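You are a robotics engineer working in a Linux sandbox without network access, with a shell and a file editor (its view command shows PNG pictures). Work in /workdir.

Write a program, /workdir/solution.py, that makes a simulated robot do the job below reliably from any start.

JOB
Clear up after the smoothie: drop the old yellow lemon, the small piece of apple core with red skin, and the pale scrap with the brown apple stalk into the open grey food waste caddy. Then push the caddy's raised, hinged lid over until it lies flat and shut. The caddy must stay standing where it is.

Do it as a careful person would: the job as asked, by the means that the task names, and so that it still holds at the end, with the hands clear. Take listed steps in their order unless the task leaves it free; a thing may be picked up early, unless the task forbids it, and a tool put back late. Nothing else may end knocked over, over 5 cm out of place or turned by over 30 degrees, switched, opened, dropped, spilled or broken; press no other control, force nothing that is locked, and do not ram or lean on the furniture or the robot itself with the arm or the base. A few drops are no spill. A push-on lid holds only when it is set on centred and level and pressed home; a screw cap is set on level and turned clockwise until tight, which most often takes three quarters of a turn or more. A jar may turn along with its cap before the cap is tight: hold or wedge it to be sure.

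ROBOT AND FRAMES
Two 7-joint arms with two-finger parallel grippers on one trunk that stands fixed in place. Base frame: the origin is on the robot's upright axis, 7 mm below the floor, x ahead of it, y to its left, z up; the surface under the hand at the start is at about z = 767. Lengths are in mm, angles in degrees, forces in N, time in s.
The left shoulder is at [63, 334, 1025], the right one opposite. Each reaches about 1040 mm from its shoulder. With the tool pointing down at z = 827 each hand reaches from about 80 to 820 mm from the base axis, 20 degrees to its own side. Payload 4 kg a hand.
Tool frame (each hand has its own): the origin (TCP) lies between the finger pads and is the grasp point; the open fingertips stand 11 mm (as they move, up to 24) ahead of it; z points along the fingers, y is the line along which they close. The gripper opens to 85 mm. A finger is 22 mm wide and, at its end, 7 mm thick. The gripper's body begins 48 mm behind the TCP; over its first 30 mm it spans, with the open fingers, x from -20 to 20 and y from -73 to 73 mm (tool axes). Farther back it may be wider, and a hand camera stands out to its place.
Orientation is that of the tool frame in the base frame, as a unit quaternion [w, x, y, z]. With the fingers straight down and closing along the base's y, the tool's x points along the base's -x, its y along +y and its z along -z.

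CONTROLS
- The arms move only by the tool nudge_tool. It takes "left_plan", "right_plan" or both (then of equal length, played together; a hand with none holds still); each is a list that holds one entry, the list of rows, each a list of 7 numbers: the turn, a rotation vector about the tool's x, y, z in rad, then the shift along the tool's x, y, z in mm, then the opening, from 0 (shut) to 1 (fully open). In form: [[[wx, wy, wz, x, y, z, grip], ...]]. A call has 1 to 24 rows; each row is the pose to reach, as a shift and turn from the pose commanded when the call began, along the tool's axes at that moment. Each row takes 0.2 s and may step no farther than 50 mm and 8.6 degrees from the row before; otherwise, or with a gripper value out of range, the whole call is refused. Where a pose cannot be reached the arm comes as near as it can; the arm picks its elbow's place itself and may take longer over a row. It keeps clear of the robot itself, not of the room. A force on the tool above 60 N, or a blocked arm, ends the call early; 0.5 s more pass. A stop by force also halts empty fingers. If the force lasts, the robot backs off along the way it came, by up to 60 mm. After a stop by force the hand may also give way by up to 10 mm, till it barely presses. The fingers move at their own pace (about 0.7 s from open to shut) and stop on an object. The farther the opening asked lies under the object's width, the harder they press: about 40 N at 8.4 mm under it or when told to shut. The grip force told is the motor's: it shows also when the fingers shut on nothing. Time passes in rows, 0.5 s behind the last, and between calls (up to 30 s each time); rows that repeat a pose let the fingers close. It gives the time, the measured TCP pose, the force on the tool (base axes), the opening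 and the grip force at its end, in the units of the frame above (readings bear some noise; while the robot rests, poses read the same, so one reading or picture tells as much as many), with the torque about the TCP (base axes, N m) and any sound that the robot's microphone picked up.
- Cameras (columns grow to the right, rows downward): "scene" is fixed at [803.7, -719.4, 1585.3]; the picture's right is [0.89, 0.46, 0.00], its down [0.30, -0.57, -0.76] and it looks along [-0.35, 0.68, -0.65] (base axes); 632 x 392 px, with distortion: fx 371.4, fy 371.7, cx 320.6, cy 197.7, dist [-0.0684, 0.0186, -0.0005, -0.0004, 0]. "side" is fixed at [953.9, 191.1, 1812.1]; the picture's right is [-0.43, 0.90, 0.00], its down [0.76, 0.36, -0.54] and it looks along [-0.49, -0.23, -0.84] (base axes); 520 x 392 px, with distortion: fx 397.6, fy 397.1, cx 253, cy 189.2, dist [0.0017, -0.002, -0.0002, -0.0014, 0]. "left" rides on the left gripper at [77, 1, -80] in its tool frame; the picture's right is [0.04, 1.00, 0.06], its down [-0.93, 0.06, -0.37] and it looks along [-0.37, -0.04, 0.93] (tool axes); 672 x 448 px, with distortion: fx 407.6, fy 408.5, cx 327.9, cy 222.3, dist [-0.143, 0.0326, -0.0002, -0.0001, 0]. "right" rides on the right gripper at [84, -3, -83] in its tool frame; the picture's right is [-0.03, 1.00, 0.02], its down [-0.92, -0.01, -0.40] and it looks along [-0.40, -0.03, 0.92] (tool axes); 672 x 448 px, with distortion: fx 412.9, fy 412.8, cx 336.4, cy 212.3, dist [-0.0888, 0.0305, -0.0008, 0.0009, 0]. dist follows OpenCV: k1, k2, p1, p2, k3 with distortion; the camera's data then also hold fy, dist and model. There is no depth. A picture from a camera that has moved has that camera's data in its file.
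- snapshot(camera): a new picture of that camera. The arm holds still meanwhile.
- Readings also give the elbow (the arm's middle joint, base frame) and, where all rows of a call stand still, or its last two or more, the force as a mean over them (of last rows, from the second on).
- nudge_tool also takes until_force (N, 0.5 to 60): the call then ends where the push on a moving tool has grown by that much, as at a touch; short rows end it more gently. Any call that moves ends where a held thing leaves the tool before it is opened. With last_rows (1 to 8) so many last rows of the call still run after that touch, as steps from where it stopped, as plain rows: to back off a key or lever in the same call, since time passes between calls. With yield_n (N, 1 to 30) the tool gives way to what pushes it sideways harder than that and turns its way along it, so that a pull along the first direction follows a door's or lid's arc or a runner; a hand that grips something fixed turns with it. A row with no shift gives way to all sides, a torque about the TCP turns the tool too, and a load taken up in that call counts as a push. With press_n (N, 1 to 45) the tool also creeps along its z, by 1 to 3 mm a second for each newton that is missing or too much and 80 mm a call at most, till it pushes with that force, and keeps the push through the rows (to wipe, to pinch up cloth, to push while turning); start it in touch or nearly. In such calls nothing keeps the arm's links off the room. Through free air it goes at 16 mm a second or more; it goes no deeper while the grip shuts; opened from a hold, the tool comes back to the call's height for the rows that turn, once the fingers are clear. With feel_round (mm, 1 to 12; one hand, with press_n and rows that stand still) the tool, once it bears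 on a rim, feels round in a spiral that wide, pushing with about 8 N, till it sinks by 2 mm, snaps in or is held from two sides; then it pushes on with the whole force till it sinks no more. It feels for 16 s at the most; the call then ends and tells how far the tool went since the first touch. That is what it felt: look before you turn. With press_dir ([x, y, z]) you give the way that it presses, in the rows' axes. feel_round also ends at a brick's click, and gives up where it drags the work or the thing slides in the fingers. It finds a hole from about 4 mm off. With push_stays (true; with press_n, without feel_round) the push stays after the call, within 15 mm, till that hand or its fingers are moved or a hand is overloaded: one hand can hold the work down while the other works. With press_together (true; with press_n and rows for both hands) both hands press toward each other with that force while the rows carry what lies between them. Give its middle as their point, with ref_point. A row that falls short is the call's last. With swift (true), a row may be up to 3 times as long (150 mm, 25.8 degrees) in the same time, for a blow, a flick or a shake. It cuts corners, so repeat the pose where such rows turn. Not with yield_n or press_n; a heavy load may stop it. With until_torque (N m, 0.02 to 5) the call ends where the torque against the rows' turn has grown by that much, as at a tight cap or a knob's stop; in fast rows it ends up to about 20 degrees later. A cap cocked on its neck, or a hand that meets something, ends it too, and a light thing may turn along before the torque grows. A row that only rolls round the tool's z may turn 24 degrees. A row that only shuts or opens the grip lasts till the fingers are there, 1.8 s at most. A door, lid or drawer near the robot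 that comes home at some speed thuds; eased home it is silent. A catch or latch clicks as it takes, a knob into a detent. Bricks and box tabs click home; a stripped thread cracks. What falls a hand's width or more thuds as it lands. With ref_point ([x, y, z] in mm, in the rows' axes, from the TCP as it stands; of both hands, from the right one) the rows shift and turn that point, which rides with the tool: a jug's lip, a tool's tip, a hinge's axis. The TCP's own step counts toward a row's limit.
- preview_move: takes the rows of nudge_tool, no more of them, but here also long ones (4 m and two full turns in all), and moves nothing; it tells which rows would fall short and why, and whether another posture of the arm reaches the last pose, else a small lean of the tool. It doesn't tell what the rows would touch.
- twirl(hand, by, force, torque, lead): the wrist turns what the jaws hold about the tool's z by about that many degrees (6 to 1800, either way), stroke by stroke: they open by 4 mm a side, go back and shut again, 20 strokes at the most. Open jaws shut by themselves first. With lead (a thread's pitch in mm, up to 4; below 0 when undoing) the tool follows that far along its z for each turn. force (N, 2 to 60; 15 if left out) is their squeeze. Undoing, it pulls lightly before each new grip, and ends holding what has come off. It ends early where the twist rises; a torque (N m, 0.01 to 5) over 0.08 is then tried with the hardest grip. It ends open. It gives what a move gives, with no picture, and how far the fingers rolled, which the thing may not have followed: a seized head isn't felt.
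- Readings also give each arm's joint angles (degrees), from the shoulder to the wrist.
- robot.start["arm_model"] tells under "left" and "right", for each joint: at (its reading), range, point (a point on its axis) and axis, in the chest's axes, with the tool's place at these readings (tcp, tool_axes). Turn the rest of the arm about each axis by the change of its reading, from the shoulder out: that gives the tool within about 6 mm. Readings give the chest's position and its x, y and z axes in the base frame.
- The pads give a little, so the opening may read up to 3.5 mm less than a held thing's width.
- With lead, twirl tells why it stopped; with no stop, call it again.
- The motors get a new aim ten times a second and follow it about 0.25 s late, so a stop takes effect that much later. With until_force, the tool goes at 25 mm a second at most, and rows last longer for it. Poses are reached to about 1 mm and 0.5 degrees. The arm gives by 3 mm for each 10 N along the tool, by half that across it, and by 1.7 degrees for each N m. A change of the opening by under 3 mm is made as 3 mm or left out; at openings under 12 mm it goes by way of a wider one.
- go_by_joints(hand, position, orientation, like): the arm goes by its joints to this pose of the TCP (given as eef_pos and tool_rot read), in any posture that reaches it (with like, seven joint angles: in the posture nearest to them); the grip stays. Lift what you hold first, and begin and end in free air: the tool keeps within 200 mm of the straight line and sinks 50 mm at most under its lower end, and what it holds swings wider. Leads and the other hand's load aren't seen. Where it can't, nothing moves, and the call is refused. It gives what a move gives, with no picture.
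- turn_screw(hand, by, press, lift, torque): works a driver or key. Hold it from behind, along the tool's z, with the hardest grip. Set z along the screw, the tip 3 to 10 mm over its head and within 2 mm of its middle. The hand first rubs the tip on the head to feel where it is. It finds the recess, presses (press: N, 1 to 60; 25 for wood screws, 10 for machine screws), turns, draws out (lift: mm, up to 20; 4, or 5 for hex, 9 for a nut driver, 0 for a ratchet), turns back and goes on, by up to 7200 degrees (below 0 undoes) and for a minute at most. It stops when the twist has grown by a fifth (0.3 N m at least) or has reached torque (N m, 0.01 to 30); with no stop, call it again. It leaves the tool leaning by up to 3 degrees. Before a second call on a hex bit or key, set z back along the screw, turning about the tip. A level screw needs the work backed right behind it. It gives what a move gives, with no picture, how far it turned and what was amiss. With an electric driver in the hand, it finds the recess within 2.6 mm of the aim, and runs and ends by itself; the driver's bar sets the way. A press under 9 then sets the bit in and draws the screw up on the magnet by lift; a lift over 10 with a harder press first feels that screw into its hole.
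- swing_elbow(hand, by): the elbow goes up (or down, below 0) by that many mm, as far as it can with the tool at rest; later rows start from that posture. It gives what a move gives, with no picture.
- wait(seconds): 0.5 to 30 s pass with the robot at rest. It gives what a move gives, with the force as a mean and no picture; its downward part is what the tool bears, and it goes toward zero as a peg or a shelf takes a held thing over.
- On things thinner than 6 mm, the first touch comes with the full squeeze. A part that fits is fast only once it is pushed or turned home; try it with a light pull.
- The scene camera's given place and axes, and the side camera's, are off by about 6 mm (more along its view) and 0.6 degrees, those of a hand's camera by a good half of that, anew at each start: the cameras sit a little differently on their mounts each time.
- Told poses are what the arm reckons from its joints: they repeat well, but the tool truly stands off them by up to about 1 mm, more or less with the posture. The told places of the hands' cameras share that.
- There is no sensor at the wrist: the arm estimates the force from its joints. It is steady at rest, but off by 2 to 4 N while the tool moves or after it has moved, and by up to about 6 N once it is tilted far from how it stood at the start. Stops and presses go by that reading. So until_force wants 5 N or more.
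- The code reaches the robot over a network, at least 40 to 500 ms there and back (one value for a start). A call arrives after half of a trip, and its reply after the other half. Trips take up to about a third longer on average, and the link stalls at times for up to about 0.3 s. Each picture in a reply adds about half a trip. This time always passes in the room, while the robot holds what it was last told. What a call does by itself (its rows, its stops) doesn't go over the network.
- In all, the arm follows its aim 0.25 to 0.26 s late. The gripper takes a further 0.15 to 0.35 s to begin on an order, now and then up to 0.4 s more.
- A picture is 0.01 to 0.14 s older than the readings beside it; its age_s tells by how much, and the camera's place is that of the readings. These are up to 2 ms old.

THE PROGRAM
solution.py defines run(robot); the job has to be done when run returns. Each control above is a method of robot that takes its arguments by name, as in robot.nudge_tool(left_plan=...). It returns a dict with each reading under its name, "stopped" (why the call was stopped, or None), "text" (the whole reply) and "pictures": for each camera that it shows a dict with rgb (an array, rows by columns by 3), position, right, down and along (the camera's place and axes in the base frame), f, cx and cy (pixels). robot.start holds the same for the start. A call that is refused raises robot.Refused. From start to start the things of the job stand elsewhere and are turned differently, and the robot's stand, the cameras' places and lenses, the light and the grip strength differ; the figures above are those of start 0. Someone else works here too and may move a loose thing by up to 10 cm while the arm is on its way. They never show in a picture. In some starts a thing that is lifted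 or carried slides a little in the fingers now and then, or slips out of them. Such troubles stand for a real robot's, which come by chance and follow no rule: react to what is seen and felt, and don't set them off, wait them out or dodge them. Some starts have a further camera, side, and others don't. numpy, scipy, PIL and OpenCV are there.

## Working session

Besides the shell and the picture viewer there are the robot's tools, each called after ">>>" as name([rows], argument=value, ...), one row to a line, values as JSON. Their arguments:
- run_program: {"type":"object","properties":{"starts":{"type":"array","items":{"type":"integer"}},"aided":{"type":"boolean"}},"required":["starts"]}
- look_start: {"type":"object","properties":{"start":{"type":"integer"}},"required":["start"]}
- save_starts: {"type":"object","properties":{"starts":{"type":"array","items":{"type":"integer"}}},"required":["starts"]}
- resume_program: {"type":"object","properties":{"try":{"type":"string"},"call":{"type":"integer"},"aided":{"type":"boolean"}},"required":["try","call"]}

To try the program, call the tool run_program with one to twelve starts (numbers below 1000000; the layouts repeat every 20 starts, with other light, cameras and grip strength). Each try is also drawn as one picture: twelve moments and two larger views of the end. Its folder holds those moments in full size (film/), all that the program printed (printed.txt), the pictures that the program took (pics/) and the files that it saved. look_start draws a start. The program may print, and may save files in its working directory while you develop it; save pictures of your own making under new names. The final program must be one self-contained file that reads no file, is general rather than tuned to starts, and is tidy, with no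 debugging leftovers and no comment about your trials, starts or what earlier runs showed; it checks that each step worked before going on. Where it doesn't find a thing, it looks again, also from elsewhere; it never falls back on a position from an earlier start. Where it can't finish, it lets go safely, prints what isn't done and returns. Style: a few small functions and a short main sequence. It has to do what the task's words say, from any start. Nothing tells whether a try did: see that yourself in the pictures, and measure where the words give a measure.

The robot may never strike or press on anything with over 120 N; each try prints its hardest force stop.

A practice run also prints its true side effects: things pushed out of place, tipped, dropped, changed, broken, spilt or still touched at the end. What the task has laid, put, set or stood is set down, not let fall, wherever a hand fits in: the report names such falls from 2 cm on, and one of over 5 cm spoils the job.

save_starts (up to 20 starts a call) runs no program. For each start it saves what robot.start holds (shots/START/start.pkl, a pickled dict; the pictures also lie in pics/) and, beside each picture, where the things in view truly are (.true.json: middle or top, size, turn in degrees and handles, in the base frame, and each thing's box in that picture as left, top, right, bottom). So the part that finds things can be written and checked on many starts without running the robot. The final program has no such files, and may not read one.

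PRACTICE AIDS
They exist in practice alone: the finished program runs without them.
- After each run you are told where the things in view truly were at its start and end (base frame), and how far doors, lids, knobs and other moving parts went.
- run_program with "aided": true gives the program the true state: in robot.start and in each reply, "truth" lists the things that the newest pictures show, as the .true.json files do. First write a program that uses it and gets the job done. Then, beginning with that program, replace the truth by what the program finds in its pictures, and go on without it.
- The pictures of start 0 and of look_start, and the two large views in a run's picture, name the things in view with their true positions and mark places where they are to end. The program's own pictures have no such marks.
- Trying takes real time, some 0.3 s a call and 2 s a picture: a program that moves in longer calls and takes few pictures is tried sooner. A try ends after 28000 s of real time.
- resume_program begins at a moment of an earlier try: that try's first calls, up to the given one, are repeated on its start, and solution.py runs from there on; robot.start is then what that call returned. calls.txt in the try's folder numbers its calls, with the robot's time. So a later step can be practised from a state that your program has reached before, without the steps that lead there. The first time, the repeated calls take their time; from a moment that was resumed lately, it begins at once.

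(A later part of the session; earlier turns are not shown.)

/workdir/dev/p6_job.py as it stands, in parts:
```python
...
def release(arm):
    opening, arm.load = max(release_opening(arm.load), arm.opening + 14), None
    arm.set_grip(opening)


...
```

>>> resume_program(try="012_start100", call=35)

```text
start 100: the program ran to its end; ended at 193 s after 81 calls; force stops 0; side effects: lemon is still touched; picture: runs/017_start100/film.png
truly, at the start (base frame, mm): apple core scrap middle [795.0, 35.0, 780.0], turned -29.0 degrees; caddy top [477.0, -249.0, 771.0], turned -102.0 degrees; apple stalk scrap middle [684.0, 103.0, 778.0], turned 100.0 degrees; lemon middle [461.0, 208.0, 794.0], turned -98.0 degrees; food waste caddy lid middle [567.0, -268.0, 1051.0], turned to 85.0 degrees (shut 0.0, open 108.0); food waste caddy handle middle [568.0, -269.0, 919.0], turned to -94.0 degrees (shut -94.0, open 94.0); apple piece middle [548.0, 299.0, 933.0], turned 131.0 degrees; raspberry middle [562.0, 298.0, 936.0], turned 176.0 degrees; food waste caddy middle [477.0, -249.0, 860.0], turned -102.0 degrees; apple piece middle [540.0, 320.0, 937.0], turned -85.0 degrees; apple piece middle [581.0, 309.0, 943.0], turned 56.0 degrees
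truly, at the end (base frame, mm): apple core scrap middle [795.0, 35.0, 780.0], turned -29.0 degrees; caddy top [477.0, -249.0, 771.0], turned -102.0 degrees; apple stalk scrap middle [684.0, 103.0, 778.0], turned 100.0 degrees; lemon middle [461.0, 209.0, 794.0], turned -98.0 degrees; food waste caddy lid middle [567.0, -268.0, 1051.0], turned to 85.0 degrees (shut 0.0, open 108.0); tall blender cup middle [562.0, 323.0, 887.0], turned 169.0 degrees; apple piece middle [548.0, 299.0, 933.0], turned 131.0 degrees; apple piece middle [539.0, 335.0, 915.0], turned -87.0 degrees; raspberry middle [562.0, 298.0, 936.0], turned 176.0 degrees; apple piece middle [540.0, 320.0, 937.0], turned -85.0 degrees; raspberry middle [568.0, 316.0, 930.0], turned -82.0 degrees; apple piece middle [581.0, 309.0, 943.0], turned 56.0 degrees; apple piece middle [583.0, 327.0, 936.0], turned -90.0 degrees; apple piece middle [563.0, 347.0, 940.0], turned -90.0 degrees; apple piece middle [553.0, 516.0, 781.0], turned -57.0 degrees; apple piece middle [593.0, 500.0, 781.0], turned 33.0 degrees
truly, parts that move: food waste caddy lid turns from 0 (shut) to 108 (open) degrees: 85 at the start, 85 to 85 on the way, 85 at the end; food waste caddy handle turns from -94 (shut) to 94 (open) degrees: -94 at the start, -94 to -94 on the way, -94 at the end
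['stopped', 'text', 'taken', 'pictures']
46 1.5 52.4/29.2 52.4/33.7 52.4/33.1 | 46 1.4 52.4/30.3 52.4/33.3 52.4/33.2 | 46 1.7 52.4/29.5 52.4/33.6 52.4/33.0 | 46 2.2 52.4/33.7 52.4/33.8 52.4/33.5 | 46 2.0 52.4/33.7 52.4/33.2 52.4/33.7 | 
50 1.4 53.6/14.2 53.6/15.0 53.6/14.5 | 50 1.4 53.6/13.4 53.6/15.8 53.6/15.8 | 50 1.7 53.2/15.2 53.2/15.5 53.2/15.4 | 50 2.0 53.6/15.5 53.6/15.9 53.6/15.6 | 50 2.1 53.2/15.4 53.2/15.7 53.2/15.1 | 
52 1.5 54.4/6.5 54.4/6.9 54.4/6.7 | 52 1.4 53.6/13.6 54.1/9.1 54.1/9.5 | 52 1.7 54.4/7.5 54.4/7.2 54.4/6.9 | 52 1.4 54.4/6.8 54.4/6.4 54.4/6.4 | 52 1.5 54.1/8.9 54.1/8.9 54.1/8.9 | 
53 1.4 54.7/4.9 54.7/4.4 54.4/4.6 | 53 1.5 54.4/5.5 54.4/4.9 54.4/4.5 | 53 1.2 54.4/5.7 54.4/5.4 54.4/4.9 | 53 1.3 54.4/5.6 54.4/5.7 54.4/5.1 | 53 1.6 54.4/5.7 54.4/5.7 54.4/5.5 |
```

```bash
cd /workdir/dev; cat > x3.py <<'E'
def run(robot):
    h,k=('left','right') if robot.start['left_eef_pos'][2]<1000 else ('right','left')
    def g(o,n=1):
        r=robot.nudge_tool(**{h+'_plan':[[[0,0,0,0,0,0,o/85]]*n],k+'_plan':[[[0,0,0,3*(-1)**j*(1 if o>60 else -1),0,0,1] for j in range(n)]]}); return r
    def s(r): return '%s/%s%s'%(r[h+'_opening'],r[h+'_grasp_force'],'!' if r['stopped'] else '')
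    for o in (54,54,54,53,53,52,52,51,51):
        t=g(70)['clock']; r=g(o); print(o,'%.1f'%(r['clock']-t),s(r),s(robot.wait(seconds=.5)),s(robot.wait(seconds=3)),end=' | ')
E
cp x3.py ../solution.py
```

```text
(no output)
```

>>> resume_program(try="012_start101", call=36)

```text
start 101: the program ran to its end; ended at 156 s after 36 calls; force stops 0; side effects: lemon broken; lemon is still touched; picture: runs/018_start101/film.png
truly, at the start (base frame, mm): apple core scrap middle [688.0, 257.0, 770.0], turned -100.0 degrees; caddy top [614.0, -244.0, 760.0], turned -121.0 degrees; apple stalk scrap middle [732.0, 389.0, 768.0], turned -69.0 degrees; lemon middle [399.0, 321.0, 786.0], turned -13.0 degrees; food waste caddy lid middle [688.0, -287.0, 1021.0], turned to 85.0 degrees (shut 0.0, open 108.0)
truly, at the end (base frame, mm): apple core scrap middle [688.0, 257.0, 770.0], turned -100.0 degrees; caddy top [614.0, -244.0, 760.0], turned -121.0 degrees; apple stalk scrap middle [732.0, 389.0, 768.0], turned -69.0 degrees; lemon middle [398.0, 322.0, 786.0], turned -13.0 degrees; food waste caddy lid middle [688.0, -287.0, 1021.0], turned to 85.0 degrees (shut 0.0, open 108.0); apple piece middle [577.0, 449.0, 905.0], turned -82.0 degrees; apple piece middle [588.0, 414.0, 923.0], turned 135.0 degrees; tall blender cup middle [601.0, 439.0, 877.0], turned 174.0 degrees; apple piece middle [579.0, 434.0, 927.0], turned -81.0 degrees; raspberry middle [603.0, 414.0, 926.0], turned -179.0 degrees; raspberry middle [600.0, 449.0, 914.0], turned 61.0 degrees; raspberry middle [607.0, 433.0, 920.0], turned -77.0 degrees; apple piece middle [600.0, 463.0, 930.0], turned -85.0 degrees; apple piece middle [620.0, 427.0, 933.0], turned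 60.0 degrees; apple piece middle [621.0, 445.0, 926.0], turned -85.0 degrees; apple piece middle [576.0, 631.0, 771.0], turned -52.0 degrees
truly, parts that move: food waste caddy lid turns from 0 (shut) to 108 (open) degrees: 85 at the start, 85 to 85 on the way, 85 at the end
54 1.3 49.6/35.7 53.9/0.1 53.9/0.0 | 54 1.3 53.9/0.0 53.9/0.1 53.9/0.1 | 54 1.3 53.9/0.2 53.9/0.0 53.9/0.1 | 53 1.3 53.3/0.9 53.3/1.1 53.3/0.8 | 53 1.3 53.3/0.6 53.3/1.0 53.3/0.8 | 52 1.3 52.7/2.5 52.7/2.4 52.7/2.4 | 52 1.3 52.7/2.1 52.7/2.0 52.7/2.1 | 51 1.3 51.5/8.7 51.5/8.4 51.5/8.4 | 51 1.4 52.1/5.5 52.1/6.1 52.1/5.8 |
```

```bash
cd /workdir/dev; cat > x3.py <<'E'
def run(robot):
    h,k=('left','right') if robot.start['left_eef_pos'][2]<1000 else ('right','left')
    def g(o,n=1):
        d=2 if o>55 else -2
        return robot.nudge_tool(**{h+'_plan':[[[0,0,0,d*(1 if (n-j)%2 else .4),0,0,o/85] for j in range(n)]]})
    def s(r): return '%s/%.0f%s'%(r[h+'_opening'],r[h+'_grasp_force'],'!' if r['stopped'] else '')
    for o in (47,46,45,44):
        print(o,end=': ')
        for n in (1,1,1,2,2,2,3,3):
            t=g(58,3)['clock']; r=g(o,n); print('%.1f'%(r['clock']-t),s(r),s(robot.wait(seconds=.5)),end=' | ')
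        print()
E
cp x3.py ../solution.py
```

```text
(no output)
```

>>> resume_program(try="012_start101", call=46)

```text
start 101: the program ran to its end; ended at 224 s after 96 calls; force stops 0; side effects: lemon broken; lemon is still touched; picture: runs/019_start101/film.png
truly, at the start (base frame, mm): apple core scrap middle [688.0, 257.0, 770.0], turned -100.0 degrees; caddy top [614.0, -244.0, 760.0], turned -121.0 degrees; apple stalk scrap middle [732.0, 389.0, 768.0], turned -69.0 degrees; lemon middle [399.0, 321.0, 786.0], turned -13.0 degrees; food waste caddy lid middle [688.0, -287.0, 1021.0], turned to 85.0 degrees (shut 0.0, open 108.0)
truly, at the end (base frame, mm): apple core scrap middle [688.0, 257.0, 770.0], turned -100.0 degrees; caddy top [614.0, -244.0, 760.0], turned -121.0 degrees; apple stalk scrap middle [732.0, 389.0, 768.0], turned -69.0 degrees; lemon middle [385.0, 325.0, 786.0], turned -11.0 degrees; food waste caddy lid middle [688.0, -287.0, 1021.0], turned to 85.0 degrees (shut 0.0, open 108.0); apple piece middle [577.0, 449.0, 905.0], turned -82.0 degrees; apple piece middle [588.0, 414.0, 923.0], turned 135.0 degrees; tall blender cup middle [601.0, 439.0, 877.0], turned 174.0 degrees; apple piece middle [579.0, 434.0, 927.0], turned -81.0 degrees; raspberry middle [603.0, 414.0, 926.0], turned -179.0 degrees; raspberry middle [600.0, 449.0, 914.0], turned 61.0 degrees; raspberry middle [607.0, 433.0, 920.0], turned -77.0 degrees; apple piece middle [600.0, 463.0, 930.0], turned -85.0 degrees; apple piece middle [620.0, 427.0, 933.0], turned 60.0 degrees; apple piece middle [621.0, 445.0, 926.0], turned -85.0 degrees; apple piece middle [576.0, 631.0, 771.0], turned -52.0 degrees
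truly, parts that move: food waste caddy lid turns from 0 (shut) to 108 (open) degrees: 85 at the start, 85 to 85 on the way, 85 at the end
47: 1.3 47.7/2 47.7/1 | 1.3 48.0/1 48.0/1 | 1.3 47.7/4 47.7/4 | 1.4 47.7/2 47.7/3 | 1.3 47.7/2 47.7/2 | 1.4 48.0/1 48.0/1 | 1.2 47.7/3 47.7/4 | 1.2 47.7/2 47.7/2 | 
46: 1.3 46.5/10 46.5/10 | 1.3 43.1/50 46.5/1 | 1.5 46.5/1 46.5/0 | 1.5 46.8/0 46.8/0 | 1.4 45.9/2 45.9/2 | 1.4 46.5/1 46.5/1 | 1.2 46.5/1 46.5/1 | 1.2 46.5/1 46.5/1 | 
45: 1.3 45.0/10 45.0/9 | 1.3 45.6/4 45.6/4 | 1.4 45.0/9 45.0/10 | 1.4 45.6/4 45.6/3 | 1.4 45.9/2 45.9/3 | 1.5 45.6/4 45.6/4 | 1.2 45.9/4 45.9/3 | 1.2 45.0/8 45.0/8 | 
44: 1.3 45.0/8 45.0/8 | 1.3 44.3/12 44.3/13 | 1.3 45.3/6 45.3/8 | 1.8 45.0/10 45.0/9 | 1.2 45.3/5 45.3/5 | 1.9 44.3/0! 45.0/2 | 1.2 44.3/1 45.0/1 | 1.2 45.0/1 45.0/0 |
```

```bash
cd /workdir/dev
cat > x3.py <<'E'
def run(robot):
    h='left' if robot.start['left_eef_pos'][2]<1000 else 'right'
    def g(o): return robot.nudge_tool(**{h+'_plan':[[[0,0,0,0,0,0,o/85]]]})
    def s(r): return '%s/%.0f%s'%(r[h+'_opening'],r[h+'_grasp_force'],'!' if r['stopped'] else '')
    for o in (52,52,52,52,52,52,51,51,51,51,50,50,50,49,49,48,48,47):
        t=g(70)['clock']; r=g(o); w=robot.wait(seconds=2); print(o,'%.1f'%(r['clock']-t),s(r),s(w),end=' | ')
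        if w[h+'_opening']<53.5: break
E
cp x3.py ../solution.py
```

```text
(no output)
```

>>> resume_program(try="012_start101", call=36)

```text
start 101: the program ran to its end; ended at 112 s after 12 calls; force stops 0; side effects: lemon broken; the hand isn't clear of lemon; picture: runs/020_start101/film.png
truly, at the start (base frame, mm): apple core scrap middle [688.0, 257.0, 770.0], turned -100.0 degrees; caddy top [614.0, -244.0, 760.0], turned -121.0 degrees; apple stalk scrap middle [732.0, 389.0, 768.0], turned -69.0 degrees; lemon middle [399.0, 321.0, 786.0], turned -13.0 degrees; food waste caddy lid middle [688.0, -287.0, 1021.0], turned to 85.0 degrees (shut 0.0, open 108.0)
truly, at the end (base frame, mm): apple core scrap middle [688.0, 257.0, 770.0], turned -100.0 degrees; caddy top [614.0, -244.0, 760.0], turned -121.0 degrees; apple stalk scrap middle [732.0, 389.0, 768.0], turned -69.0 degrees; lemon middle [399.0, 322.0, 786.0], turned -13.0 degrees; food waste caddy lid middle [688.0, -287.0, 1021.0], turned to 85.0 degrees (shut 0.0, open 108.0); apple piece middle [577.0, 449.0, 905.0], turned -82.0 degrees; apple piece middle [588.0, 414.0, 923.0], turned 135.0 degrees; tall blender cup middle [601.0, 439.0, 877.0], turned 174.0 degrees; apple piece middle [579.0, 434.0, 927.0], turned -81.0 degrees; raspberry middle [603.0, 414.0, 926.0], turned -179.0 degrees; raspberry middle [600.0, 449.0, 914.0], turned 61.0 degrees; raspberry middle [607.0, 433.0, 920.0], turned -77.0 degrees; apple piece middle [600.0, 463.0, 930.0], turned -85.0 degrees; apple piece middle [620.0, 427.0, 933.0], turned 60.0 degrees; apple piece middle [621.0, 445.0, 926.0], turned -85.0 degrees; apple piece middle [576.0, 631.0, 771.0], turned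 -52.0 degrees
truly, parts that move: food waste caddy lid turns from 0 (shut) to 108 (open) degrees: 85 at the start, 85 to 85 on the way, 85 at the end
52 2.0 54.9/22 54.9/22 | 52 1.9 54.9/24 54.9/23 | 52 1.4 48.7/56 53.6/0 | 52 1.2 52.4/0 52.4/0 |
```

```bash
cd /workdir/dev; cat > x3.py <<'E'
def run(robot):
    h='left' if robot.start['left_eef_pos'][2]<1000 else 'right'
    def g(o,dz=0,n=1): return robot.nudge_tool(**{h+'_plan':[[[0,0,0,0,0,dz*(j+1)/n,o/85] for j in range(n)]]})
    def s(r): return 'z%.0f %s/%.0f f%.0f%s'%(r[h+'_eef_pos'][2],r[h+'_opening'],r[h+'_grasp_force'],r[h+'_ft_force'][2],'!' if r['stopped'] else '')
    for o in (57,56,55,54,53,56):
        g(70); g(70,-26,3); print(o,s(g(o)),*[s(g(o,d,3)) for d in (12,5,5,5,5)],'up',s(g(o,-20,6)),s(g(o,14,6)),sep=' | ')
    g(70); g(70,-26,3)
E
cp x3.py ../solution.py
```

```text
(no output)
```

>>> resume_program(try="012_start101", call=36)

```text
start 101: the program ran to its end; ended at 173 s after 62 calls; force stops 0; side effects: lemon broken; the hand isn't clear of lemon; picture: runs/021_start101/film.png
truly, at the start (base frame, mm): apple core scrap middle [688.0, 257.0, 770.0], turned -100.0 degrees; caddy top [614.0, -244.0, 760.0], turned -121.0 degrees; apple stalk scrap middle [732.0, 389.0, 768.0], turned -69.0 degrees; lemon middle [399.0, 321.0, 786.0], turned -13.0 degrees; food waste caddy lid middle [688.0, -287.0, 1021.0], turned to 85.0 degrees (shut 0.0, open 108.0)
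truly, at the end (base frame, mm): apple core scrap middle [688.0, 257.0, 770.0], turned -100.0 degrees; caddy top [614.0, -244.0, 760.0], turned -121.0 degrees; apple stalk scrap middle [732.0, 389.0, 768.0], turned -69.0 degrees; lemon middle [410.0, 318.0, 785.0], turned -8.0 degrees; food waste caddy lid middle [688.0, -287.0, 1021.0], turned to 85.0 degrees (shut 0.0, open 108.0); apple piece middle [588.0, 414.0, 923.0], turned 135.0 degrees; apple piece middle [577.0, 449.0, 905.0], turned -82.0 degrees; apple piece middle [579.0, 434.0, 927.0], turned -81.0 degrees; tall blender cup middle [601.0, 439.0, 877.0], turned 174.0 degrees; raspberry middle [603.0, 414.0, 926.0], turned -179.0 degrees; raspberry middle [600.0, 449.0, 914.0], turned 61.0 degrees; raspberry middle [607.0, 433.0, 920.0], turned -77.0 degrees; apple piece middle [620.0, 427.0, 933.0], turned 60.0 degrees; apple piece middle [600.0, 463.0, 930.0], turned -85.0 degrees; apple piece middle [621.0, 445.0, 926.0], turned -85.0 degrees; apple piece middle [576.0, 631.0, 771.0], turned -52.0 degrees
truly, parts that move: food waste caddy lid turns from 0 (shut) to 108 (open) degrees: 85 at the start, 85 to 85 on the way, 85 at the end
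57 | z820 57.4/0 f2 | z808 57.4/0 f3 | z804 57.7/2 f4 | z799 57.7/4 f4 | z794 57.7/4 f4 | z789 57.7/3 f3 | up | z808 58.0/2 f-1 | z794 58.0/2 f0
56 | z820 56.4/1 f2 | z808 56.4/0 f1 | z803 56.4/0 f2 | z798 56.7/0 f2 | z793 56.4/0 f1 | z788 56.4/0 f2 | up | z808 56.4/1 f-0 | z794 56.4/0 f2
55 | z820 55.5/0 f1 | z809 55.5/1 f4 | z803 56.1/1 f4 | z798 55.5/2 f3 | z793 55.5/1 f3 | z788 55.5/0 f2 | up | z808 55.5/0 f-1 | z794 55.5/2 f2
54 | z820 54.9/0 f-0 | z809 55.2/3 f4 | z804 54.9/5 f2! | z801 54.9/6 f5 | z797 54.9/5 f6 | z791 54.9/4 f4 | up | z809 54.9/4 f-1 | z795 54.9/4 f1
53 | z822 53.6/0 f0 | z812 53.9/4 f8 | z807 53.3/26 f6 | z802 53.3/0 f2! | z797 53.6/0 f1 | z792 53.6/0 f1 | up | z812 53.6/0 f0 | z798 53.6/0 f1
56 | z824 56.4/0 f-0 | z812 56.4/0 f1 | z807 56.4/0 f1 | z802 56.4/0 f2 | z797 56.4/0 f2 | z792 56.4/0 f2 | up | z812 56.4/0 f1 | z798 56.4/0 f3
```

```bash
cd /workdir/dev; cat > x3.py <<'E'
def run(robot):
    h='left' if robot.start['left_eef_pos'][2]<1000 else 'right'
    t=[robot.start['clock']]
    def g(o): return robot.nudge_tool(**{h+'_plan':[[[0,0,0,0,0,0,o/85]]]})
    def s(r):
        d=r['clock']-t[0]; t[0]=r['clock']; return '%.1fs %s/%.0f%s'%(d,r[h+'_opening'],r[h+'_grasp_force'],'!' if r['stopped'] else '')
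    g(70)
    for o in (52,53,54,53,52,51,50.5,50,49.5,49,48.5,48,47,46,45,44):
        r=g(o); w=robot.wait(seconds=2); print(o,s(r),s(w)[4:],end=' | ')
        if w[h+'_opening']<52.5: break
E
cp x3.py ../solution.py
```

```text
(no output)
```

>>> resume_program(try="012_start101", call=36)

```text
start 101: the program ran to its end; ended at 115 s after 13 calls; force stops 0; side effects: lemon broken; lemon is still touched; picture: runs/022_start101/film.png
truly, at the start (base frame, mm): apple core scrap middle [688.0, 257.0, 770.0], turned -100.0 degrees; caddy top [614.0, -244.0, 760.0], turned -121.0 degrees; apple stalk scrap middle [732.0, 389.0, 768.0], turned -69.0 degrees; lemon middle [399.0, 321.0, 786.0], turned -13.0 degrees; food waste caddy lid middle [688.0, -287.0, 1021.0], turned to 85.0 degrees (shut 0.0, open 108.0)
truly, at the end (base frame, mm): apple core scrap middle [688.0, 257.0, 770.0], turned -100.0 degrees; caddy top [614.0, -244.0, 760.0], turned -121.0 degrees; apple stalk scrap middle [732.0, 389.0, 768.0], turned -69.0 degrees; lemon middle [399.0, 321.0, 786.0], turned -13.0 degrees; food waste caddy lid middle [688.0, -287.0, 1021.0], turned to 85.0 degrees (shut 0.0, open 108.0); apple piece middle [577.0, 449.0, 905.0], turned -82.0 degrees; apple piece middle [588.0, 414.0, 923.0], turned 135.0 degrees; tall blender cup middle [601.0, 439.0, 877.0], turned 174.0 degrees; apple piece middle [579.0, 434.0, 927.0], turned -81.0 degrees; raspberry middle [603.0, 414.0, 926.0], turned -179.0 degrees; raspberry middle [600.0, 449.0, 914.0], turned 61.0 degrees; raspberry middle [607.0, 433.0, 920.0], turned -77.0 degrees; apple piece middle [600.0, 463.0, 930.0], turned -85.0 degrees; apple piece middle [620.0, 427.0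, 933.0], turned 60.0 degrees; apple piece middle [621.0, 445.0, 926.0], turned -85.0 degrees; apple piece middle [576.0, 631.0, 771.0], turned -52.0 degrees
truly, parts that move: food waste caddy lid turns from 0 (shut) to 108 (open) degrees: 85 at the start, 85 to 85 on the way, 85 at the end
52 3.2s 54.9/22  54.9/22 | 53 1.3s 55.5/15  55.5/15 | 54 1.6s 54.2/36  55.5/0 | 53 1.3s 52.7/2  52.7/2 | 52 0.8s 52.7/1  52.7/2 | 51 1.2s 51.1/9  51.1/9 |
```

```bash
cd /workdir/dev
cat > x3.py <<'E'
import numpy as np
def run(robot):
    h='left' if robot.start['left_eef_pos'][2]<1000 else 'right'
    t=[robot.start['clock']]
    def g(o): return robot.nudge_tool(**{h+'_plan':[[[0,0,0,0,0,0,o/85]]]})
    def s(r):
        d=r['clock']-t[0]; t[0]=r['clock']; return '%.1fs %s/%.0f%s'%(d,r[h+'_opening'],r[h+'_grasp_force'],'!' if r['stopped'] else '')
    def px():
        im=np.asarray(robot.snapshot(camera=h)['pictures'][h]['rgb'],float); m=np.log((im[...,1]+6)/(im[...,2]+6))>.5
        return np.sort(m.sum(1)[:300])[-8:].mean()
    s(g(70)); k=58/px()
    for i in range(4):
        r=robot.twirl(hand=h,by=-6,force=10,lead=-.1); print(s(r),[l for l in r['text'].split('\n') if not l.startswith(('left_','right_','chest','clock'))][:2] if i<1 else '',s(robot.wait(seconds=1)),r[h+'_eef_pos'],end=' ')
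        s(g(70)); print('w %.1f'%(k*px()))
E
cp x3.py ../solution.py
```

```text
(no output)
```

>>> resume_program(try="012_start101", call=36)

```text
start 101: the program ran to its end; ended at 126 s after 18 calls; force stops 0; side effects: lemon broken; picture: runs/023_start101/film.png
truly, at the start (base frame, mm): apple core scrap middle [688.0, 257.0, 770.0], turned -100.0 degrees; caddy top [614.0, -244.0, 760.0], turned -121.0 degrees; apple stalk scrap middle [732.0, 389.0, 768.0], turned -69.0 degrees; lemon middle [399.0, 321.0, 786.0], turned -13.0 degrees; food waste caddy lid middle [688.0, -287.0, 1021.0], turned to 85.0 degrees (shut 0.0, open 108.0)
truly, at the end (base frame, mm): apple core scrap middle [688.0, 257.0, 770.0], turned -100.0 degrees; caddy top [614.0, -244.0, 760.0], turned -121.0 degrees; apple stalk scrap middle [732.0, 389.0, 768.0], turned -69.0 degrees; lemon middle [398.0, 318.0, 786.0], turned 11.0 degrees; food waste caddy lid middle [688.0, -287.0, 1021.0], turned to 85.0 degrees (shut 0.0, open 108.0); apple piece middle [577.0, 449.0, 905.0], turned -82.0 degrees; apple piece middle [588.0, 414.0, 923.0], turned 135.0 degrees; tall blender cup middle [601.0, 439.0, 877.0], turned 174.0 degrees; apple piece middle [579.0, 434.0, 927.0], turned -81.0 degrees; raspberry middle [603.0, 414.0, 926.0], turned -179.0 degrees; raspberry middle [600.0, 449.0, 914.0], turned 61.0 degrees; raspberry middle [607.0, 433.0, 920.0], turned -77.0 degrees; apple piece middle [600.0, 463.0, 930.0], turned -85.0 degrees; apple piece middle [620.0, 427.0, 933.0], turned 60.0 degrees; apple piece middle [621.0, 445.0, 926.0], turned -85.0 degrees; apple piece middle [576.0, 631.0, 771.0], turned -52.0 degrees
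truly, parts that move: food waste caddy lid turns from 0 (shut) to 108 (open) degrees: 85 at the start, 85 to 85 on the way, 85 at the end
6.2s 47.7/0 ['fingers rolled: -6.0', 'strokes: 1'] 1.6s 47.7/0 [405.5, 319.8, 798.6] w 28.0
5.8s 38.8/0  1.5s 38.8/0 [405.3, 319.6, 799.1] w 24.0
5.7s 38.8/0  1.6s 38.8/0 [405.2, 319.6, 799.4] w 24.2
5.9s 38.8/0  1.6s 39.1/1 [405.2, 319.5, 799.9] w 25.6
```

```bash
cd /workdir/dev
cat > x3.py <<'E'
import numpy as np
def run(robot):
    h='left' if robot.start['left_eef_pos'][2]<1000 else 'right'
    t=[robot.start['clock']]
    def g(o): return robot.nudge_tool(**{h+'_plan':[[[0,0,0,0,0,0,o/85]]]})
    def s(r):
        d=r['clock']-t[0]; t[0]=r['clock']; return '%.1fs %s/%.0f%s'%(d,r[h+'_opening'],r[h+'_grasp_force'],'!' if r['stopped'] else '')
    def px():
        im=np.asarray(robot.snapshot(camera=h)['pictures'][h]['rgb'],float); m=np.log((im[...,1]+6)/(im[...,2]+6))>.5
        return np.sort(m.sum(1)[:300])[-8:].mean()
    s(g(70)); k=58/px(); c=58
    for d in (7,6,8,5,7,6,8,5,7,6,8,5,7,6,8,5,7,6,8,9,9,10):
        r=g(c-d); print('d%d ask %.1f'%(d,c-d),s(r),s(robot.wait(seconds=1))[5:],'w %.1f'%(k*px()),end=' ')
        s(g(c+8)); w=k*px(); print('%.1f'%w)
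        if w<c-1: c=w
        if c<44: break
E
cp x3.py ../solution.py
```

```text
(no output)
```

>>> resume_program(try="012_start101", call=36)

```text
start 101: the program ran to its end; ended at 196 s after 107 calls; force stops 0; side effects: lemon broken; the hand isn't clear of lemon; picture: runs/024_start101/film.png
truly, at the start (base frame, mm): apple core scrap middle [688.0, 257.0, 770.0], turned -100.0 degrees; caddy top [614.0, -244.0, 760.0], turned -121.0 degrees; apple stalk scrap middle [732.0, 389.0, 768.0], turned -69.0 degrees; lemon middle [399.0, 321.0, 786.0], turned -13.0 degrees; food waste caddy lid middle [688.0, -287.0, 1021.0], turned to 85.0 degrees (shut 0.0, open 108.0)
truly, at the end (base frame, mm): apple core scrap middle [688.0, 257.0, 770.0], turned -100.0 degrees; caddy top [614.0, -244.0, 760.0], turned -121.0 degrees; apple stalk scrap middle [732.0, 389.0, 768.0], turned -69.0 degrees; lemon middle [398.0, 321.0, 786.0], turned -13.0 degrees; food waste caddy lid middle [688.0, -287.0, 1021.0], turned to 85.0 degrees (shut 0.0, open 108.0); apple piece middle [577.0, 449.0, 905.0], turned -82.0 degrees; apple piece middle [588.0, 414.0, 923.0], turned 135.0 degrees; tall blender cup middle [601.0, 439.0, 877.0], turned 174.0 degrees; apple piece middle [579.0, 434.0, 927.0], turned -81.0 degrees; raspberry middle [603.0, 414.0, 926.0], turned -179.0 degrees; raspberry middle [600.0, 449.0, 914.0], turned 61.0 degrees; raspberry middle [607.0, 433.0, 920.0], turned -77.0 degrees; apple piece middle [600.0, 463.0, 930.0], turned -85.0 degrees; apple piece middle [620.0, 427.0, 933.0], turned 60.0 degrees; apple piece middle [621.0, 445.0, 926.0], turned -85.0 degrees; apple piece middle [576.0, 631.0, 771.0],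 turned -52.0 degrees
truly, parts that move: food waste caddy lid turns from 0 (shut) to 108 (open) degrees: 85 at the start, 85 to 85 on the way, 85 at the end
d7 ask 51.0 1.6s 49.3/62 51.1/0 w 54.7 49.7
d6 ask 43.7 2.3s 47.1/31 47.1/30 w 49.5 50.0
d8 ask 41.7 1.8s 45.3/45 45.6/32 w 47.4 48.1
d5 ask 43.1 2.0s 45.9/23 45.9/23 w 48.2 49.0
d7 ask 41.1 2.1s 45.3/42 45.3/42 w 47.1 48.5
d6 ask 42.1 1.8s 45.6/33 45.6/33 w 47.5 48.7
d8 ask 40.1 2.3s 44.3/39 44.3/38 w 46.3 47.2
d5 ask 43.1 1.4s 45.3/15 45.3/14 w 47.7 46.8
d7 ask 39.8 2.1s 43.7/32 43.7/32 w 45.4 46.1
d6 ask 40.8 2.3s 44.0/23 44.0/23 w 46.1 46.5
d8 ask 38.8 2.0s 43.1/42 43.1/42 w 44.8 45.9
d5 ask 41.8 1.6s 44.3/16 44.3/15 w 46.6 46.1
d7 ask 39.8 2.0s 43.7/31 43.7/31 w 45.2 46.2
d6 ask 40.8 2.3s 43.7/24 43.7/24 w 45.7 46.1
d8 ask 38.8 2.1s 43.1/42 43.1/43 w 44.6 46.4
d5 ask 41.8 1.6s 44.3/15 44.3/15 w 46.7 46.3
d7 ask 39.8 2.2s 43.7/30 43.7/30 w 45.2 45.7
d6 ask 39.7 2.2s 43.1/37 43.1/37 w 45.2 46.1
d8 ask 37.7 1.5s 42.5/51 42.5/51 w 43.7 45.7
d9 ask 36.7 2.1s 41.2/46 41.2/47 w 42.5 44.2
d9 ask 35.2 2.5s 39.7/48 39.7/49 w 41.1 42.5
```

```bash
cd /workdir/dev
cat > x3.py <<'E'
import numpy as np
def run(robot):
    h='left' if robot.start['left_eef_pos'][2]<1000 else 'right'
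    t=[robot.start['clock']]
    def g(*o): return robot.nudge_tool(**{h+'_plan':[[[0,0,0,0,0,0,a/85] for a in o]]})
    def s(r):
        d=r['clock']-t[0]; t[0]=r['clock']; return '%.1fs %s/%.1f%s'%(d,r[h+'_opening'],r[h+'_grasp_force'],'!' if r['stopped'] else '')
    g(70); print('free',*[s(g(o)) for o in (69.5,69,68.5,68,67.5,67,66.5,66)],sep=' | ')
    o=58
    for i in range(5):
        while o>40:
            s(g(o+4)); r=g(o); print('%.1f'%o,s(r),end=' | ')
            if r[h+'_grasp_force']>1.8: break
            o-=.3
        print('\n   deeper',*[s(g(o-d)) for d in (.4,.8,1.2)],s(robot.wait(seconds=1)),sep=' | '); o+=.2
E
cp x3.py ../solution.py
```

```text
(no output)
```

>>> resume_program(try="012_start101", call=36)

```text
start 101: the program ran to its end; ended at 145 s after 49 calls; force stops 0; side effects: lemon broken; the hand isn't clear of lemon; picture: runs/025_start101/film.png
truly, at the start (base frame, mm): apple core scrap middle [688.0, 257.0, 770.0], turned -100.0 degrees; caddy top [614.0, -244.0, 760.0], turned -121.0 degrees; apple stalk scrap middle [732.0, 389.0, 768.0], turned -69.0 degrees; lemon middle [399.0, 321.0, 786.0], turned -13.0 degrees; food waste caddy lid middle [688.0, -287.0, 1021.0], turned to 85.0 degrees (shut 0.0, open 108.0)
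truly, at the end (base frame, mm): apple core scrap middle [688.0, 257.0, 770.0], turned -100.0 degrees; caddy top [614.0, -244.0, 760.0], turned -121.0 degrees; apple stalk scrap middle [732.0, 389.0, 768.0], turned -69.0 degrees; lemon middle [399.0, 321.0, 786.0], turned -13.0 degrees; food waste caddy lid middle [688.0, -287.0, 1021.0], turned to 85.0 degrees (shut 0.0, open 108.0); apple piece middle [577.0, 449.0, 905.0], turned -82.0 degrees; apple piece middle [588.0, 414.0, 923.0], turned 135.0 degrees; tall blender cup middle [601.0, 439.0, 877.0], turned 174.0 degrees; apple piece middle [579.0, 434.0, 927.0], turned -81.0 degrees; raspberry middle [603.0, 414.0, 926.0], turned -179.0 degrees; raspberry middle [600.0, 449.0, 914.0], turned 61.0 degrees; raspberry middle [607.0, 433.0, 920.0], turned -77.0 degrees; apple piece middle [600.0, 463.0, 930.0], turned -85.0 degrees; apple piece middle [620.0, 427.0, 933.0], turned 60.0 degrees; apple piece middle [621.0, 445.0, 926.0], turned -85.0 degrees; apple piece middle [576.0, 631.0, 771.0], turned -52.0 degrees
truly, parts that move: food waste caddy lid turns from 0 (shut) to 108 (open) degrees: 85 at the start, 85 to 85 on the way, 85 at the end
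free | 2.0s 70.4/0.0 | 0.9s 70.4/0.1 | 0.8s 70.4/0.0 | 1.3s 67.3/0.0 | 0.8s 67.3/0.0 | 0.8s 67.3/0.2 | 0.8s 67.3/0.1 | 0.8s 67.3/0.0
58.0 1.3s 58.3/0.7 | 57.7 1.3s 58.0/2.7 | 
   deeper | 0.8s 58.0/2.3 | 0.8s 58.0/2.9 | 0.8s 58.0/3.1 | 1.6s 58.0/2.2
57.9 1.3s 58.3/2.5 | 
   deeper | 0.9s 58.3/1.7 | 0.9s 58.3/1.8 | 1.2s 66.3/0.1! | 1.6s 57.7/3.7
58.1 1.3s 58.3/1.0 | 57.8 1.0s 58.3/1.0 | 57.5 1.3s 58.0/2.6 | 
   deeper | 0.8s 58.0/2.8 | 0.9s 58.0/3.2 | 1.2s 65.7/1.6! | 1.6s 57.4/4.6
57.7 1.3s 58.3/1.5 | 57.4 1.4s 56.7/7.4 | 
   deeper | 0.8s 56.7/7.4 | 0.8s 56.7/7.0 | 0.8s 56.7/7.2 | 1.7s 56.7/6.8
57.6 1.3s 58.3/0.7 | 57.3 1.3s 58.0/2.4 | 
   deeper | 0.8s 58.0/2.9 | 0.8s 58.0/2.5 | 1.7s 56.4/0.0! | 1.8s 56.4/0.0
```

```bash
cd /workdir/dev
cat > x3.py <<'E'
import numpy as np
def run(robot):
    h='left' if robot.start['left_eef_pos'][2]<1000 else 'right'
    def g(o,zs=(0,),**k): return robot.nudge_tool(**{h+'_plan':[[[0,0,0,0,0,float(z),o/85] for z in zs]]},**k)
    def s(r): return '%s/%.1f%s'%(r[h+'_opening'],r[h+'_grasp_force'],'!' if r['stopped'] else '')
    def rel(tag):
        r=robot.wait(seconds=1); t=[t for t in robot.snapshot(camera=h)['truth'] if t['name']=='lemon']
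        print(tag,s(r),'fz',r[h+'_ft_force'][2],t and ((np.array(t[0]['centre'])-r[h+'_eef_pos']).round(1),t[0]['tilt']))
    o=[t for t in robot.snapshot(camera=h)['truth'] if t['name']=='lemon'][0]['size'][1]
    g(70,(4,8))
    while o>40:
        g(o+4); r=g(o); print('%.1f'%o,s(r),end=' | ')
        if r[h+'_grasp_force']>1.8: break
        o-=.3
    rel('\nheld'); g(o,np.linspace(0,-30,11)[1:]); rel('lifted'); robot.wait(seconds=30); rel('30s')
    for a in (10,25,50): g(o,[-a,0]*4); rel('shake%d'%a)
    for a in (100,150): g(o,[-a,-a,0,0]*2,swift=True); rel('swift%d'%a)
E
cp x3.py ../solution.py
```

```text
(no output)
```

>>> resume_program(try="012_start101", call=36, aided=true)

```text
start 101: the program ran to its end; ended at 167 s after 37 calls; force stops 0; side effects: the hand isn't clear of lemon; picture: runs/026_start101/film.png
truly, at the start (base frame, mm): apple core scrap middle [688.0, 257.0, 770.0], turned -100.0 degrees; caddy top [614.0, -244.0, 760.0], turned -121.0 degrees; apple stalk scrap middle [732.0, 389.0, 768.0], turned -69.0 degrees; lemon middle [399.0, 321.0, 786.0], turned -13.0 degrees; food waste caddy lid middle [688.0, -287.0, 1021.0], turned to 85.0 degrees (shut 0.0, open 108.0)
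truly, at the end (base frame, mm): apple core scrap middle [688.0, 257.0, 770.0], turned -100.0 degrees; caddy top [614.0, -244.0, 760.0], turned -121.0 degrees; apple stalk scrap middle [732.0, 389.0, 768.0], turned -69.0 degrees; lemon middle [449.0, 293.0, 785.0], turned 4.0 degrees; food waste caddy lid middle [688.0, -287.0, 1021.0], turned to 85.0 degrees (shut 0.0, open 108.0); apple piece middle [588.0, 414.0, 923.0], turned 135.0 degrees; apple piece middle [577.0, 449.0, 905.0], turned -82.0 degrees; tall blender cup middle [601.0, 439.0, 877.0], turned 174.0 degrees; apple piece middle [579.0, 434.0, 927.0], turned -81.0 degrees; raspberry middle [603.0, 414.0, 926.0], turned -179.0 degrees; raspberry middle [600.0, 449.0, 914.0], turned 61.0 degrees; raspberry middle [607.0, 433.0, 920.0], turned -77.0 degrees; apple piece middle [620.0, 427.0, 933.0], turned 60.0 degrees; apple piece middle [600.0, 463.0, 930.0], turned -85.0 degrees; apple piece middle [621.0, 445.0, 926.0], turned -85.0 degrees; apple piece middle [576.0, 631.0, 771.0], turned -52.0 degrees
truly, parts that move: food waste caddy lid turns from 0 (shut) to 108 (open) degrees: 85 at the start, 85 to 85 on the way, 85 at the end
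59.0 59.2/0.3 | 58.7 59.5/0.1 | 58.4 58.3/0.3 | 58.1 58.3/0.1 | 57.8 58.9/0.0 | 57.5 58.0/2.3 | 
held 58.0/1.8 fz 2.1 (array([-6.4,  1.8, -0.6]), 0)
lifted 58.0/2.1 fz -0.7 (array([-5.9,  1.4, -9.8]), 55)
30s 58.0/1.0 fz -0.1 (array([ -4.9,   1.5, -17. ]), 58)
shake10 57.7/0.7 fz 1.6 (array([  3.2,   0. , -16.4]), 65)
shake25 57.7/0.0 fz 2.6 (array([ 43.2, -26.1, -31. ]), 25)
shake50 57.7/0.0 fz 2.0 (array([ 43.5, -26.2, -31.2]), 25)
swift100 57.7/0.0 fz 2.4 (array([ 43.6, -26.9, -31.1]), 25)
swift150 57.7/0.2 fz 1.4 (array([ 43.4, -26. , -30.8]), 25)
```

>>> resume_program(try="012_start104", call=40, aided=true)

```text
start 104: the program ran to its end; ended at 184 s after 37 calls; force stops 0; side effects: lemon is still touched; picture: runs/027_start104/film.png
truly, at the start (base frame, mm): apple core scrap middle [698.0, 408.0, 780.0], turned 39.0 degrees; apple stalk scrap middle [612.0, 209.0, 779.0], turned 32.0 degrees; lemon middle [292.0, 309.0, 796.0], turned -109.0 degrees; food waste caddy lid middle [485.0, -123.0, 1048.0], turned to 85.0 degrees (shut 0.0, open 108.0); food waste caddy handle middle [485.0, -122.0, 918.0], turned to -94.0 degrees (shut -94.0, open 94.0)
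truly, at the end (base frame, mm): apple core scrap middle [698.0, 408.0, 780.0], turned 39.0 degrees; apple stalk scrap middle [612.0, 209.0, 779.0], turned 32.0 degrees; lemon middle [291.0, 309.0, 825.0], turned -109.0 degrees; food waste caddy lid middle [485.0, -123.0, 1048.0], turned to 85.0 degrees (shut 0.0, open 108.0); apple piece middle [521.0, 432.0, 933.0], turned 136.0 degrees; apple piece middle [512.0, 452.0, 938.0], turned -80.0 degrees; tall blender cup middle [534.0, 457.0, 887.0], turned 174.0 degrees; raspberry middle [526.0, 452.0, 920.0], turned 47.0 degrees; raspberry middle [536.0, 432.0, 937.0], turned -179.0 degrees; raspberry middle [540.0, 451.0, 930.0], turned -77.0 degrees; raspberry middle [533.0, 467.0, 924.0], turned 62.0 degrees; apple piece middle [554.0, 445.0, 944.0], turned 61.0 degrees; apple piece middle [533.0, 482.0, 941.0], turned -85.0 degrees; apple piece middle [554.0, 463.0, 937.0], turned -85.0 degrees; apple piece middle [508.0, 649.0, 782.0], turned -52.0 degrees; apple piece middle [549.0, 637.0, 782.0], turned 38.0 degrees
truly, parts that move: food waste caddy lid turns from 0 (shut) to 108 (open) degrees: 85 at the start, 85 to 85 on the way, 85 at the end; food waste caddy handle turns from -94 (shut) to 94 (open) degrees: -94 at the start, -94 to -94 on the way, -94 at the end
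59.0 59.2/0.1 | 58.7 59.2/0.1 | 58.4 58.4/0.3 | 58.1 58.4/0.4 | 57.8 58.4/0.5 | 57.5 58.0/2.1 | 
held 58.0/2.0 fz 1.2 (array([1.8, 3.8, 5.7]), 0)
lifted 58.0/1.7 fz -2.5 (array([2. , 4. , 5.9]), 0)
30s 58.0/0.8 fz -2.4 (array([2. , 4. , 5.9]), 0)
shake10 58.0/1.2 fz -1.3 (array([1.9, 3.9, 5.9]), 0)
shake25 58.0/1.0 fz -1.7 (array([2.5, 4.7, 6. ]), 1)
shake50 58.0/1.3 fz -0.2 (array([1.9, 4. , 5.8]), 1)
swift100 58.0/1.3 fz -2.5 (array([2.5, 4.1, 5.6]), 1)
swift150 58.0/1.5 fz 0.2 (array([2.2, 3.8, 5.9]), 1)
```

```bash
cd /workdir/dev
cat > x3.py <<'E'
import numpy as np,cv2
def run(robot):
    h='left' if robot.start['left_eef_pos'][2]<1000 else 'right'
    t=[robot.start['clock']]; ims=[]
    def g(o,zs=(0,),x=0,**k): return robot.nudge_tool(**{h+'_plan':[[[0,0,0,x,0,float(z),o/85] for z in zs]]},**k)
    def s(r):
        d=r['clock']-t[0]; t[0]=r['clock']; return '%.1fs %s/%.1f f%.0f%s'%(d,r[h+'_opening'],r[h+'_grasp_force'],r[h+'_ft_force'][2],'!' if r['stopped'] else '')
    def px():
        im=np.asarray(robot.snapshot(camera=h)['pictures'][h]['rgb']); ims.append(im[150:,100:560]); im=im*1.; m=np.log((im[...,1]+6)/(im[...,2]+6))>.5
        return np.sort(m.sum(1))[-8:].mean()
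    s(g(70,(5,10,16),-4)); k=58/px()
    for o in (56,55,54,52,50):
        r=g(o); print(o,s(r),s(robot.wait(seconds=1)),s(robot.wait(seconds=1)),end=' '); px(); s(g(66)); print('w %.1f'%(k*px()))
    cv2.imwrite('m.png',np.vstack([np.hstack([ims[0],ims[1],ims[3]]),np.hstack([ims[5],ims[7],ims[9]])])[...,::-1])
E
cp x3.py ../solution.py
```

```text
(no output)
```

>>> resume_program(try="012_start101", call=36)

```text
start 101: the program ran to its end; ended at 122 s after 32 calls; force stops 0; side effects: lemon broken; the hand isn't clear of lemon; picture: runs/028_start101/film.png
truly, at the start (base frame, mm): apple core scrap middle [688.0, 257.0, 770.0], turned -100.0 degrees; caddy top [614.0, -244.0, 760.0], turned -121.0 degrees; apple stalk scrap middle [732.0, 389.0, 768.0], turned -69.0 degrees; lemon middle [399.0, 321.0, 786.0], turned -13.0 degrees; food waste caddy lid middle [688.0, -287.0, 1021.0], turned to 85.0 degrees (shut 0.0, open 108.0)
truly, at the end (base frame, mm): apple core scrap middle [688.0, 257.0, 770.0], turned -100.0 degrees; caddy top [614.0, -244.0, 760.0], turned -121.0 degrees; apple stalk scrap middle [732.0, 389.0, 768.0], turned -69.0 degrees; lemon middle [399.0, 321.0, 786.0], turned -13.0 degrees; food waste caddy lid middle [688.0, -287.0, 1021.0], turned to 85.0 degrees (shut 0.0, open 108.0); tall blender cup middle [601.0, 439.0, 877.0], turned 174.0 degrees; apple piece middle [577.0, 449.0, 905.0], turned -82.0 degrees; apple piece middle [588.0, 414.0, 923.0], turned 135.0 degrees; apple piece middle [579.0, 434.0, 927.0], turned -81.0 degrees; raspberry middle [603.0, 414.0, 926.0], turned -179.0 degrees; raspberry middle [600.0, 449.0, 914.0], turned 61.0 degrees; raspberry middle [607.0, 433.0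, 920.0], turned -77.0 degrees; apple piece middle [600.0, 463.0, 930.0], turned -85.0 degrees; apple piece middle [620.0, 427.0, 933.0], turned 60.0 degrees; apple piece middle [621.0, 445.0, 926.0], turned -85.0 degrees; apple piece middle [576.0, 631.0, 771.0], turned -52.0 degrees
truly, parts that move: food waste caddy lid turns from 0 (shut) to 108 (open) degrees: 85 at the start, 85 to 85 on the way, 85 at the end
56 1.6s 56.4/8.0 f2 1.6s 56.4/7.4 f3 1.6s 56.4/8.0 f2 w 57.7
55 2.2s 55.2/0.2 f1! 1.6s 55.2/0.1 f1 1.6s 55.2/0.0 f1 w 53.9
54 1.3s 54.2/0.0 f1 1.7s 54.2/0.1 f1 1.5s 54.2/0.2 f1 w 54.0
52 1.6s 52.1/7.4 f2 1.6s 52.1/8.2 f3 1.6s 52.1/8.0 f2 w 54.6
50 1.4s 49.3/53.7 f3 1.6s 49.9/0.5 f1 1.6s 49.9/0.5 f1 w 49.9
```

View /workdir/runs/028_start101/m.png

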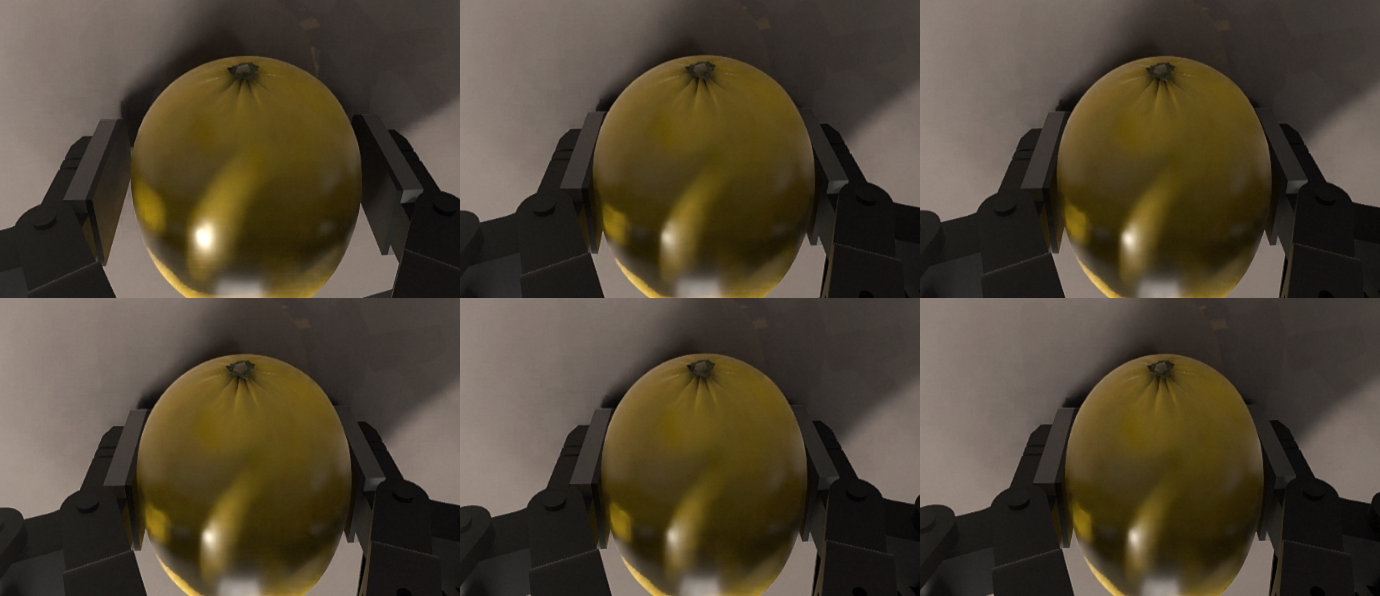

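```bash
cd /workdir/dev
cat > x3.py <<'E'
import numpy as np,cv2
def run(robot):
    h='left' if robot.start['left_eef_pos'][2]<1000 else 'right'
    def g(*o): return robot.nudge_tool(**{h+'_plan':[[[0,0,0,0,0,0,a/85] for a in o]]})
    def s(r): return '%s/%.0f%s'%(r[h+'_opening'],r[h+'_grasp_force'],'!' if r['stopped'] else '')
    for a in (61,60.5,60,59.5,59,58.5,58,57.5,57.5,57.5,57.5,57.4,57.4,57.4,57.4,57.3,57.3,57.3,57.3,57.3,57.3):
        g(a+7); print(a,s(g(a+1.7)),s(g(a)),s(g(a,a)),end=' | ')
    print()
    for a in (61,60.5,60,59.5,59,58.5,58,57.5,57.5,57.5,57.5): print(a,s(g(a+7,a+1.7,a)),end=' | ')
    g(70)
E
cp x3.py ../solution.py
```

```text
(no output)
```

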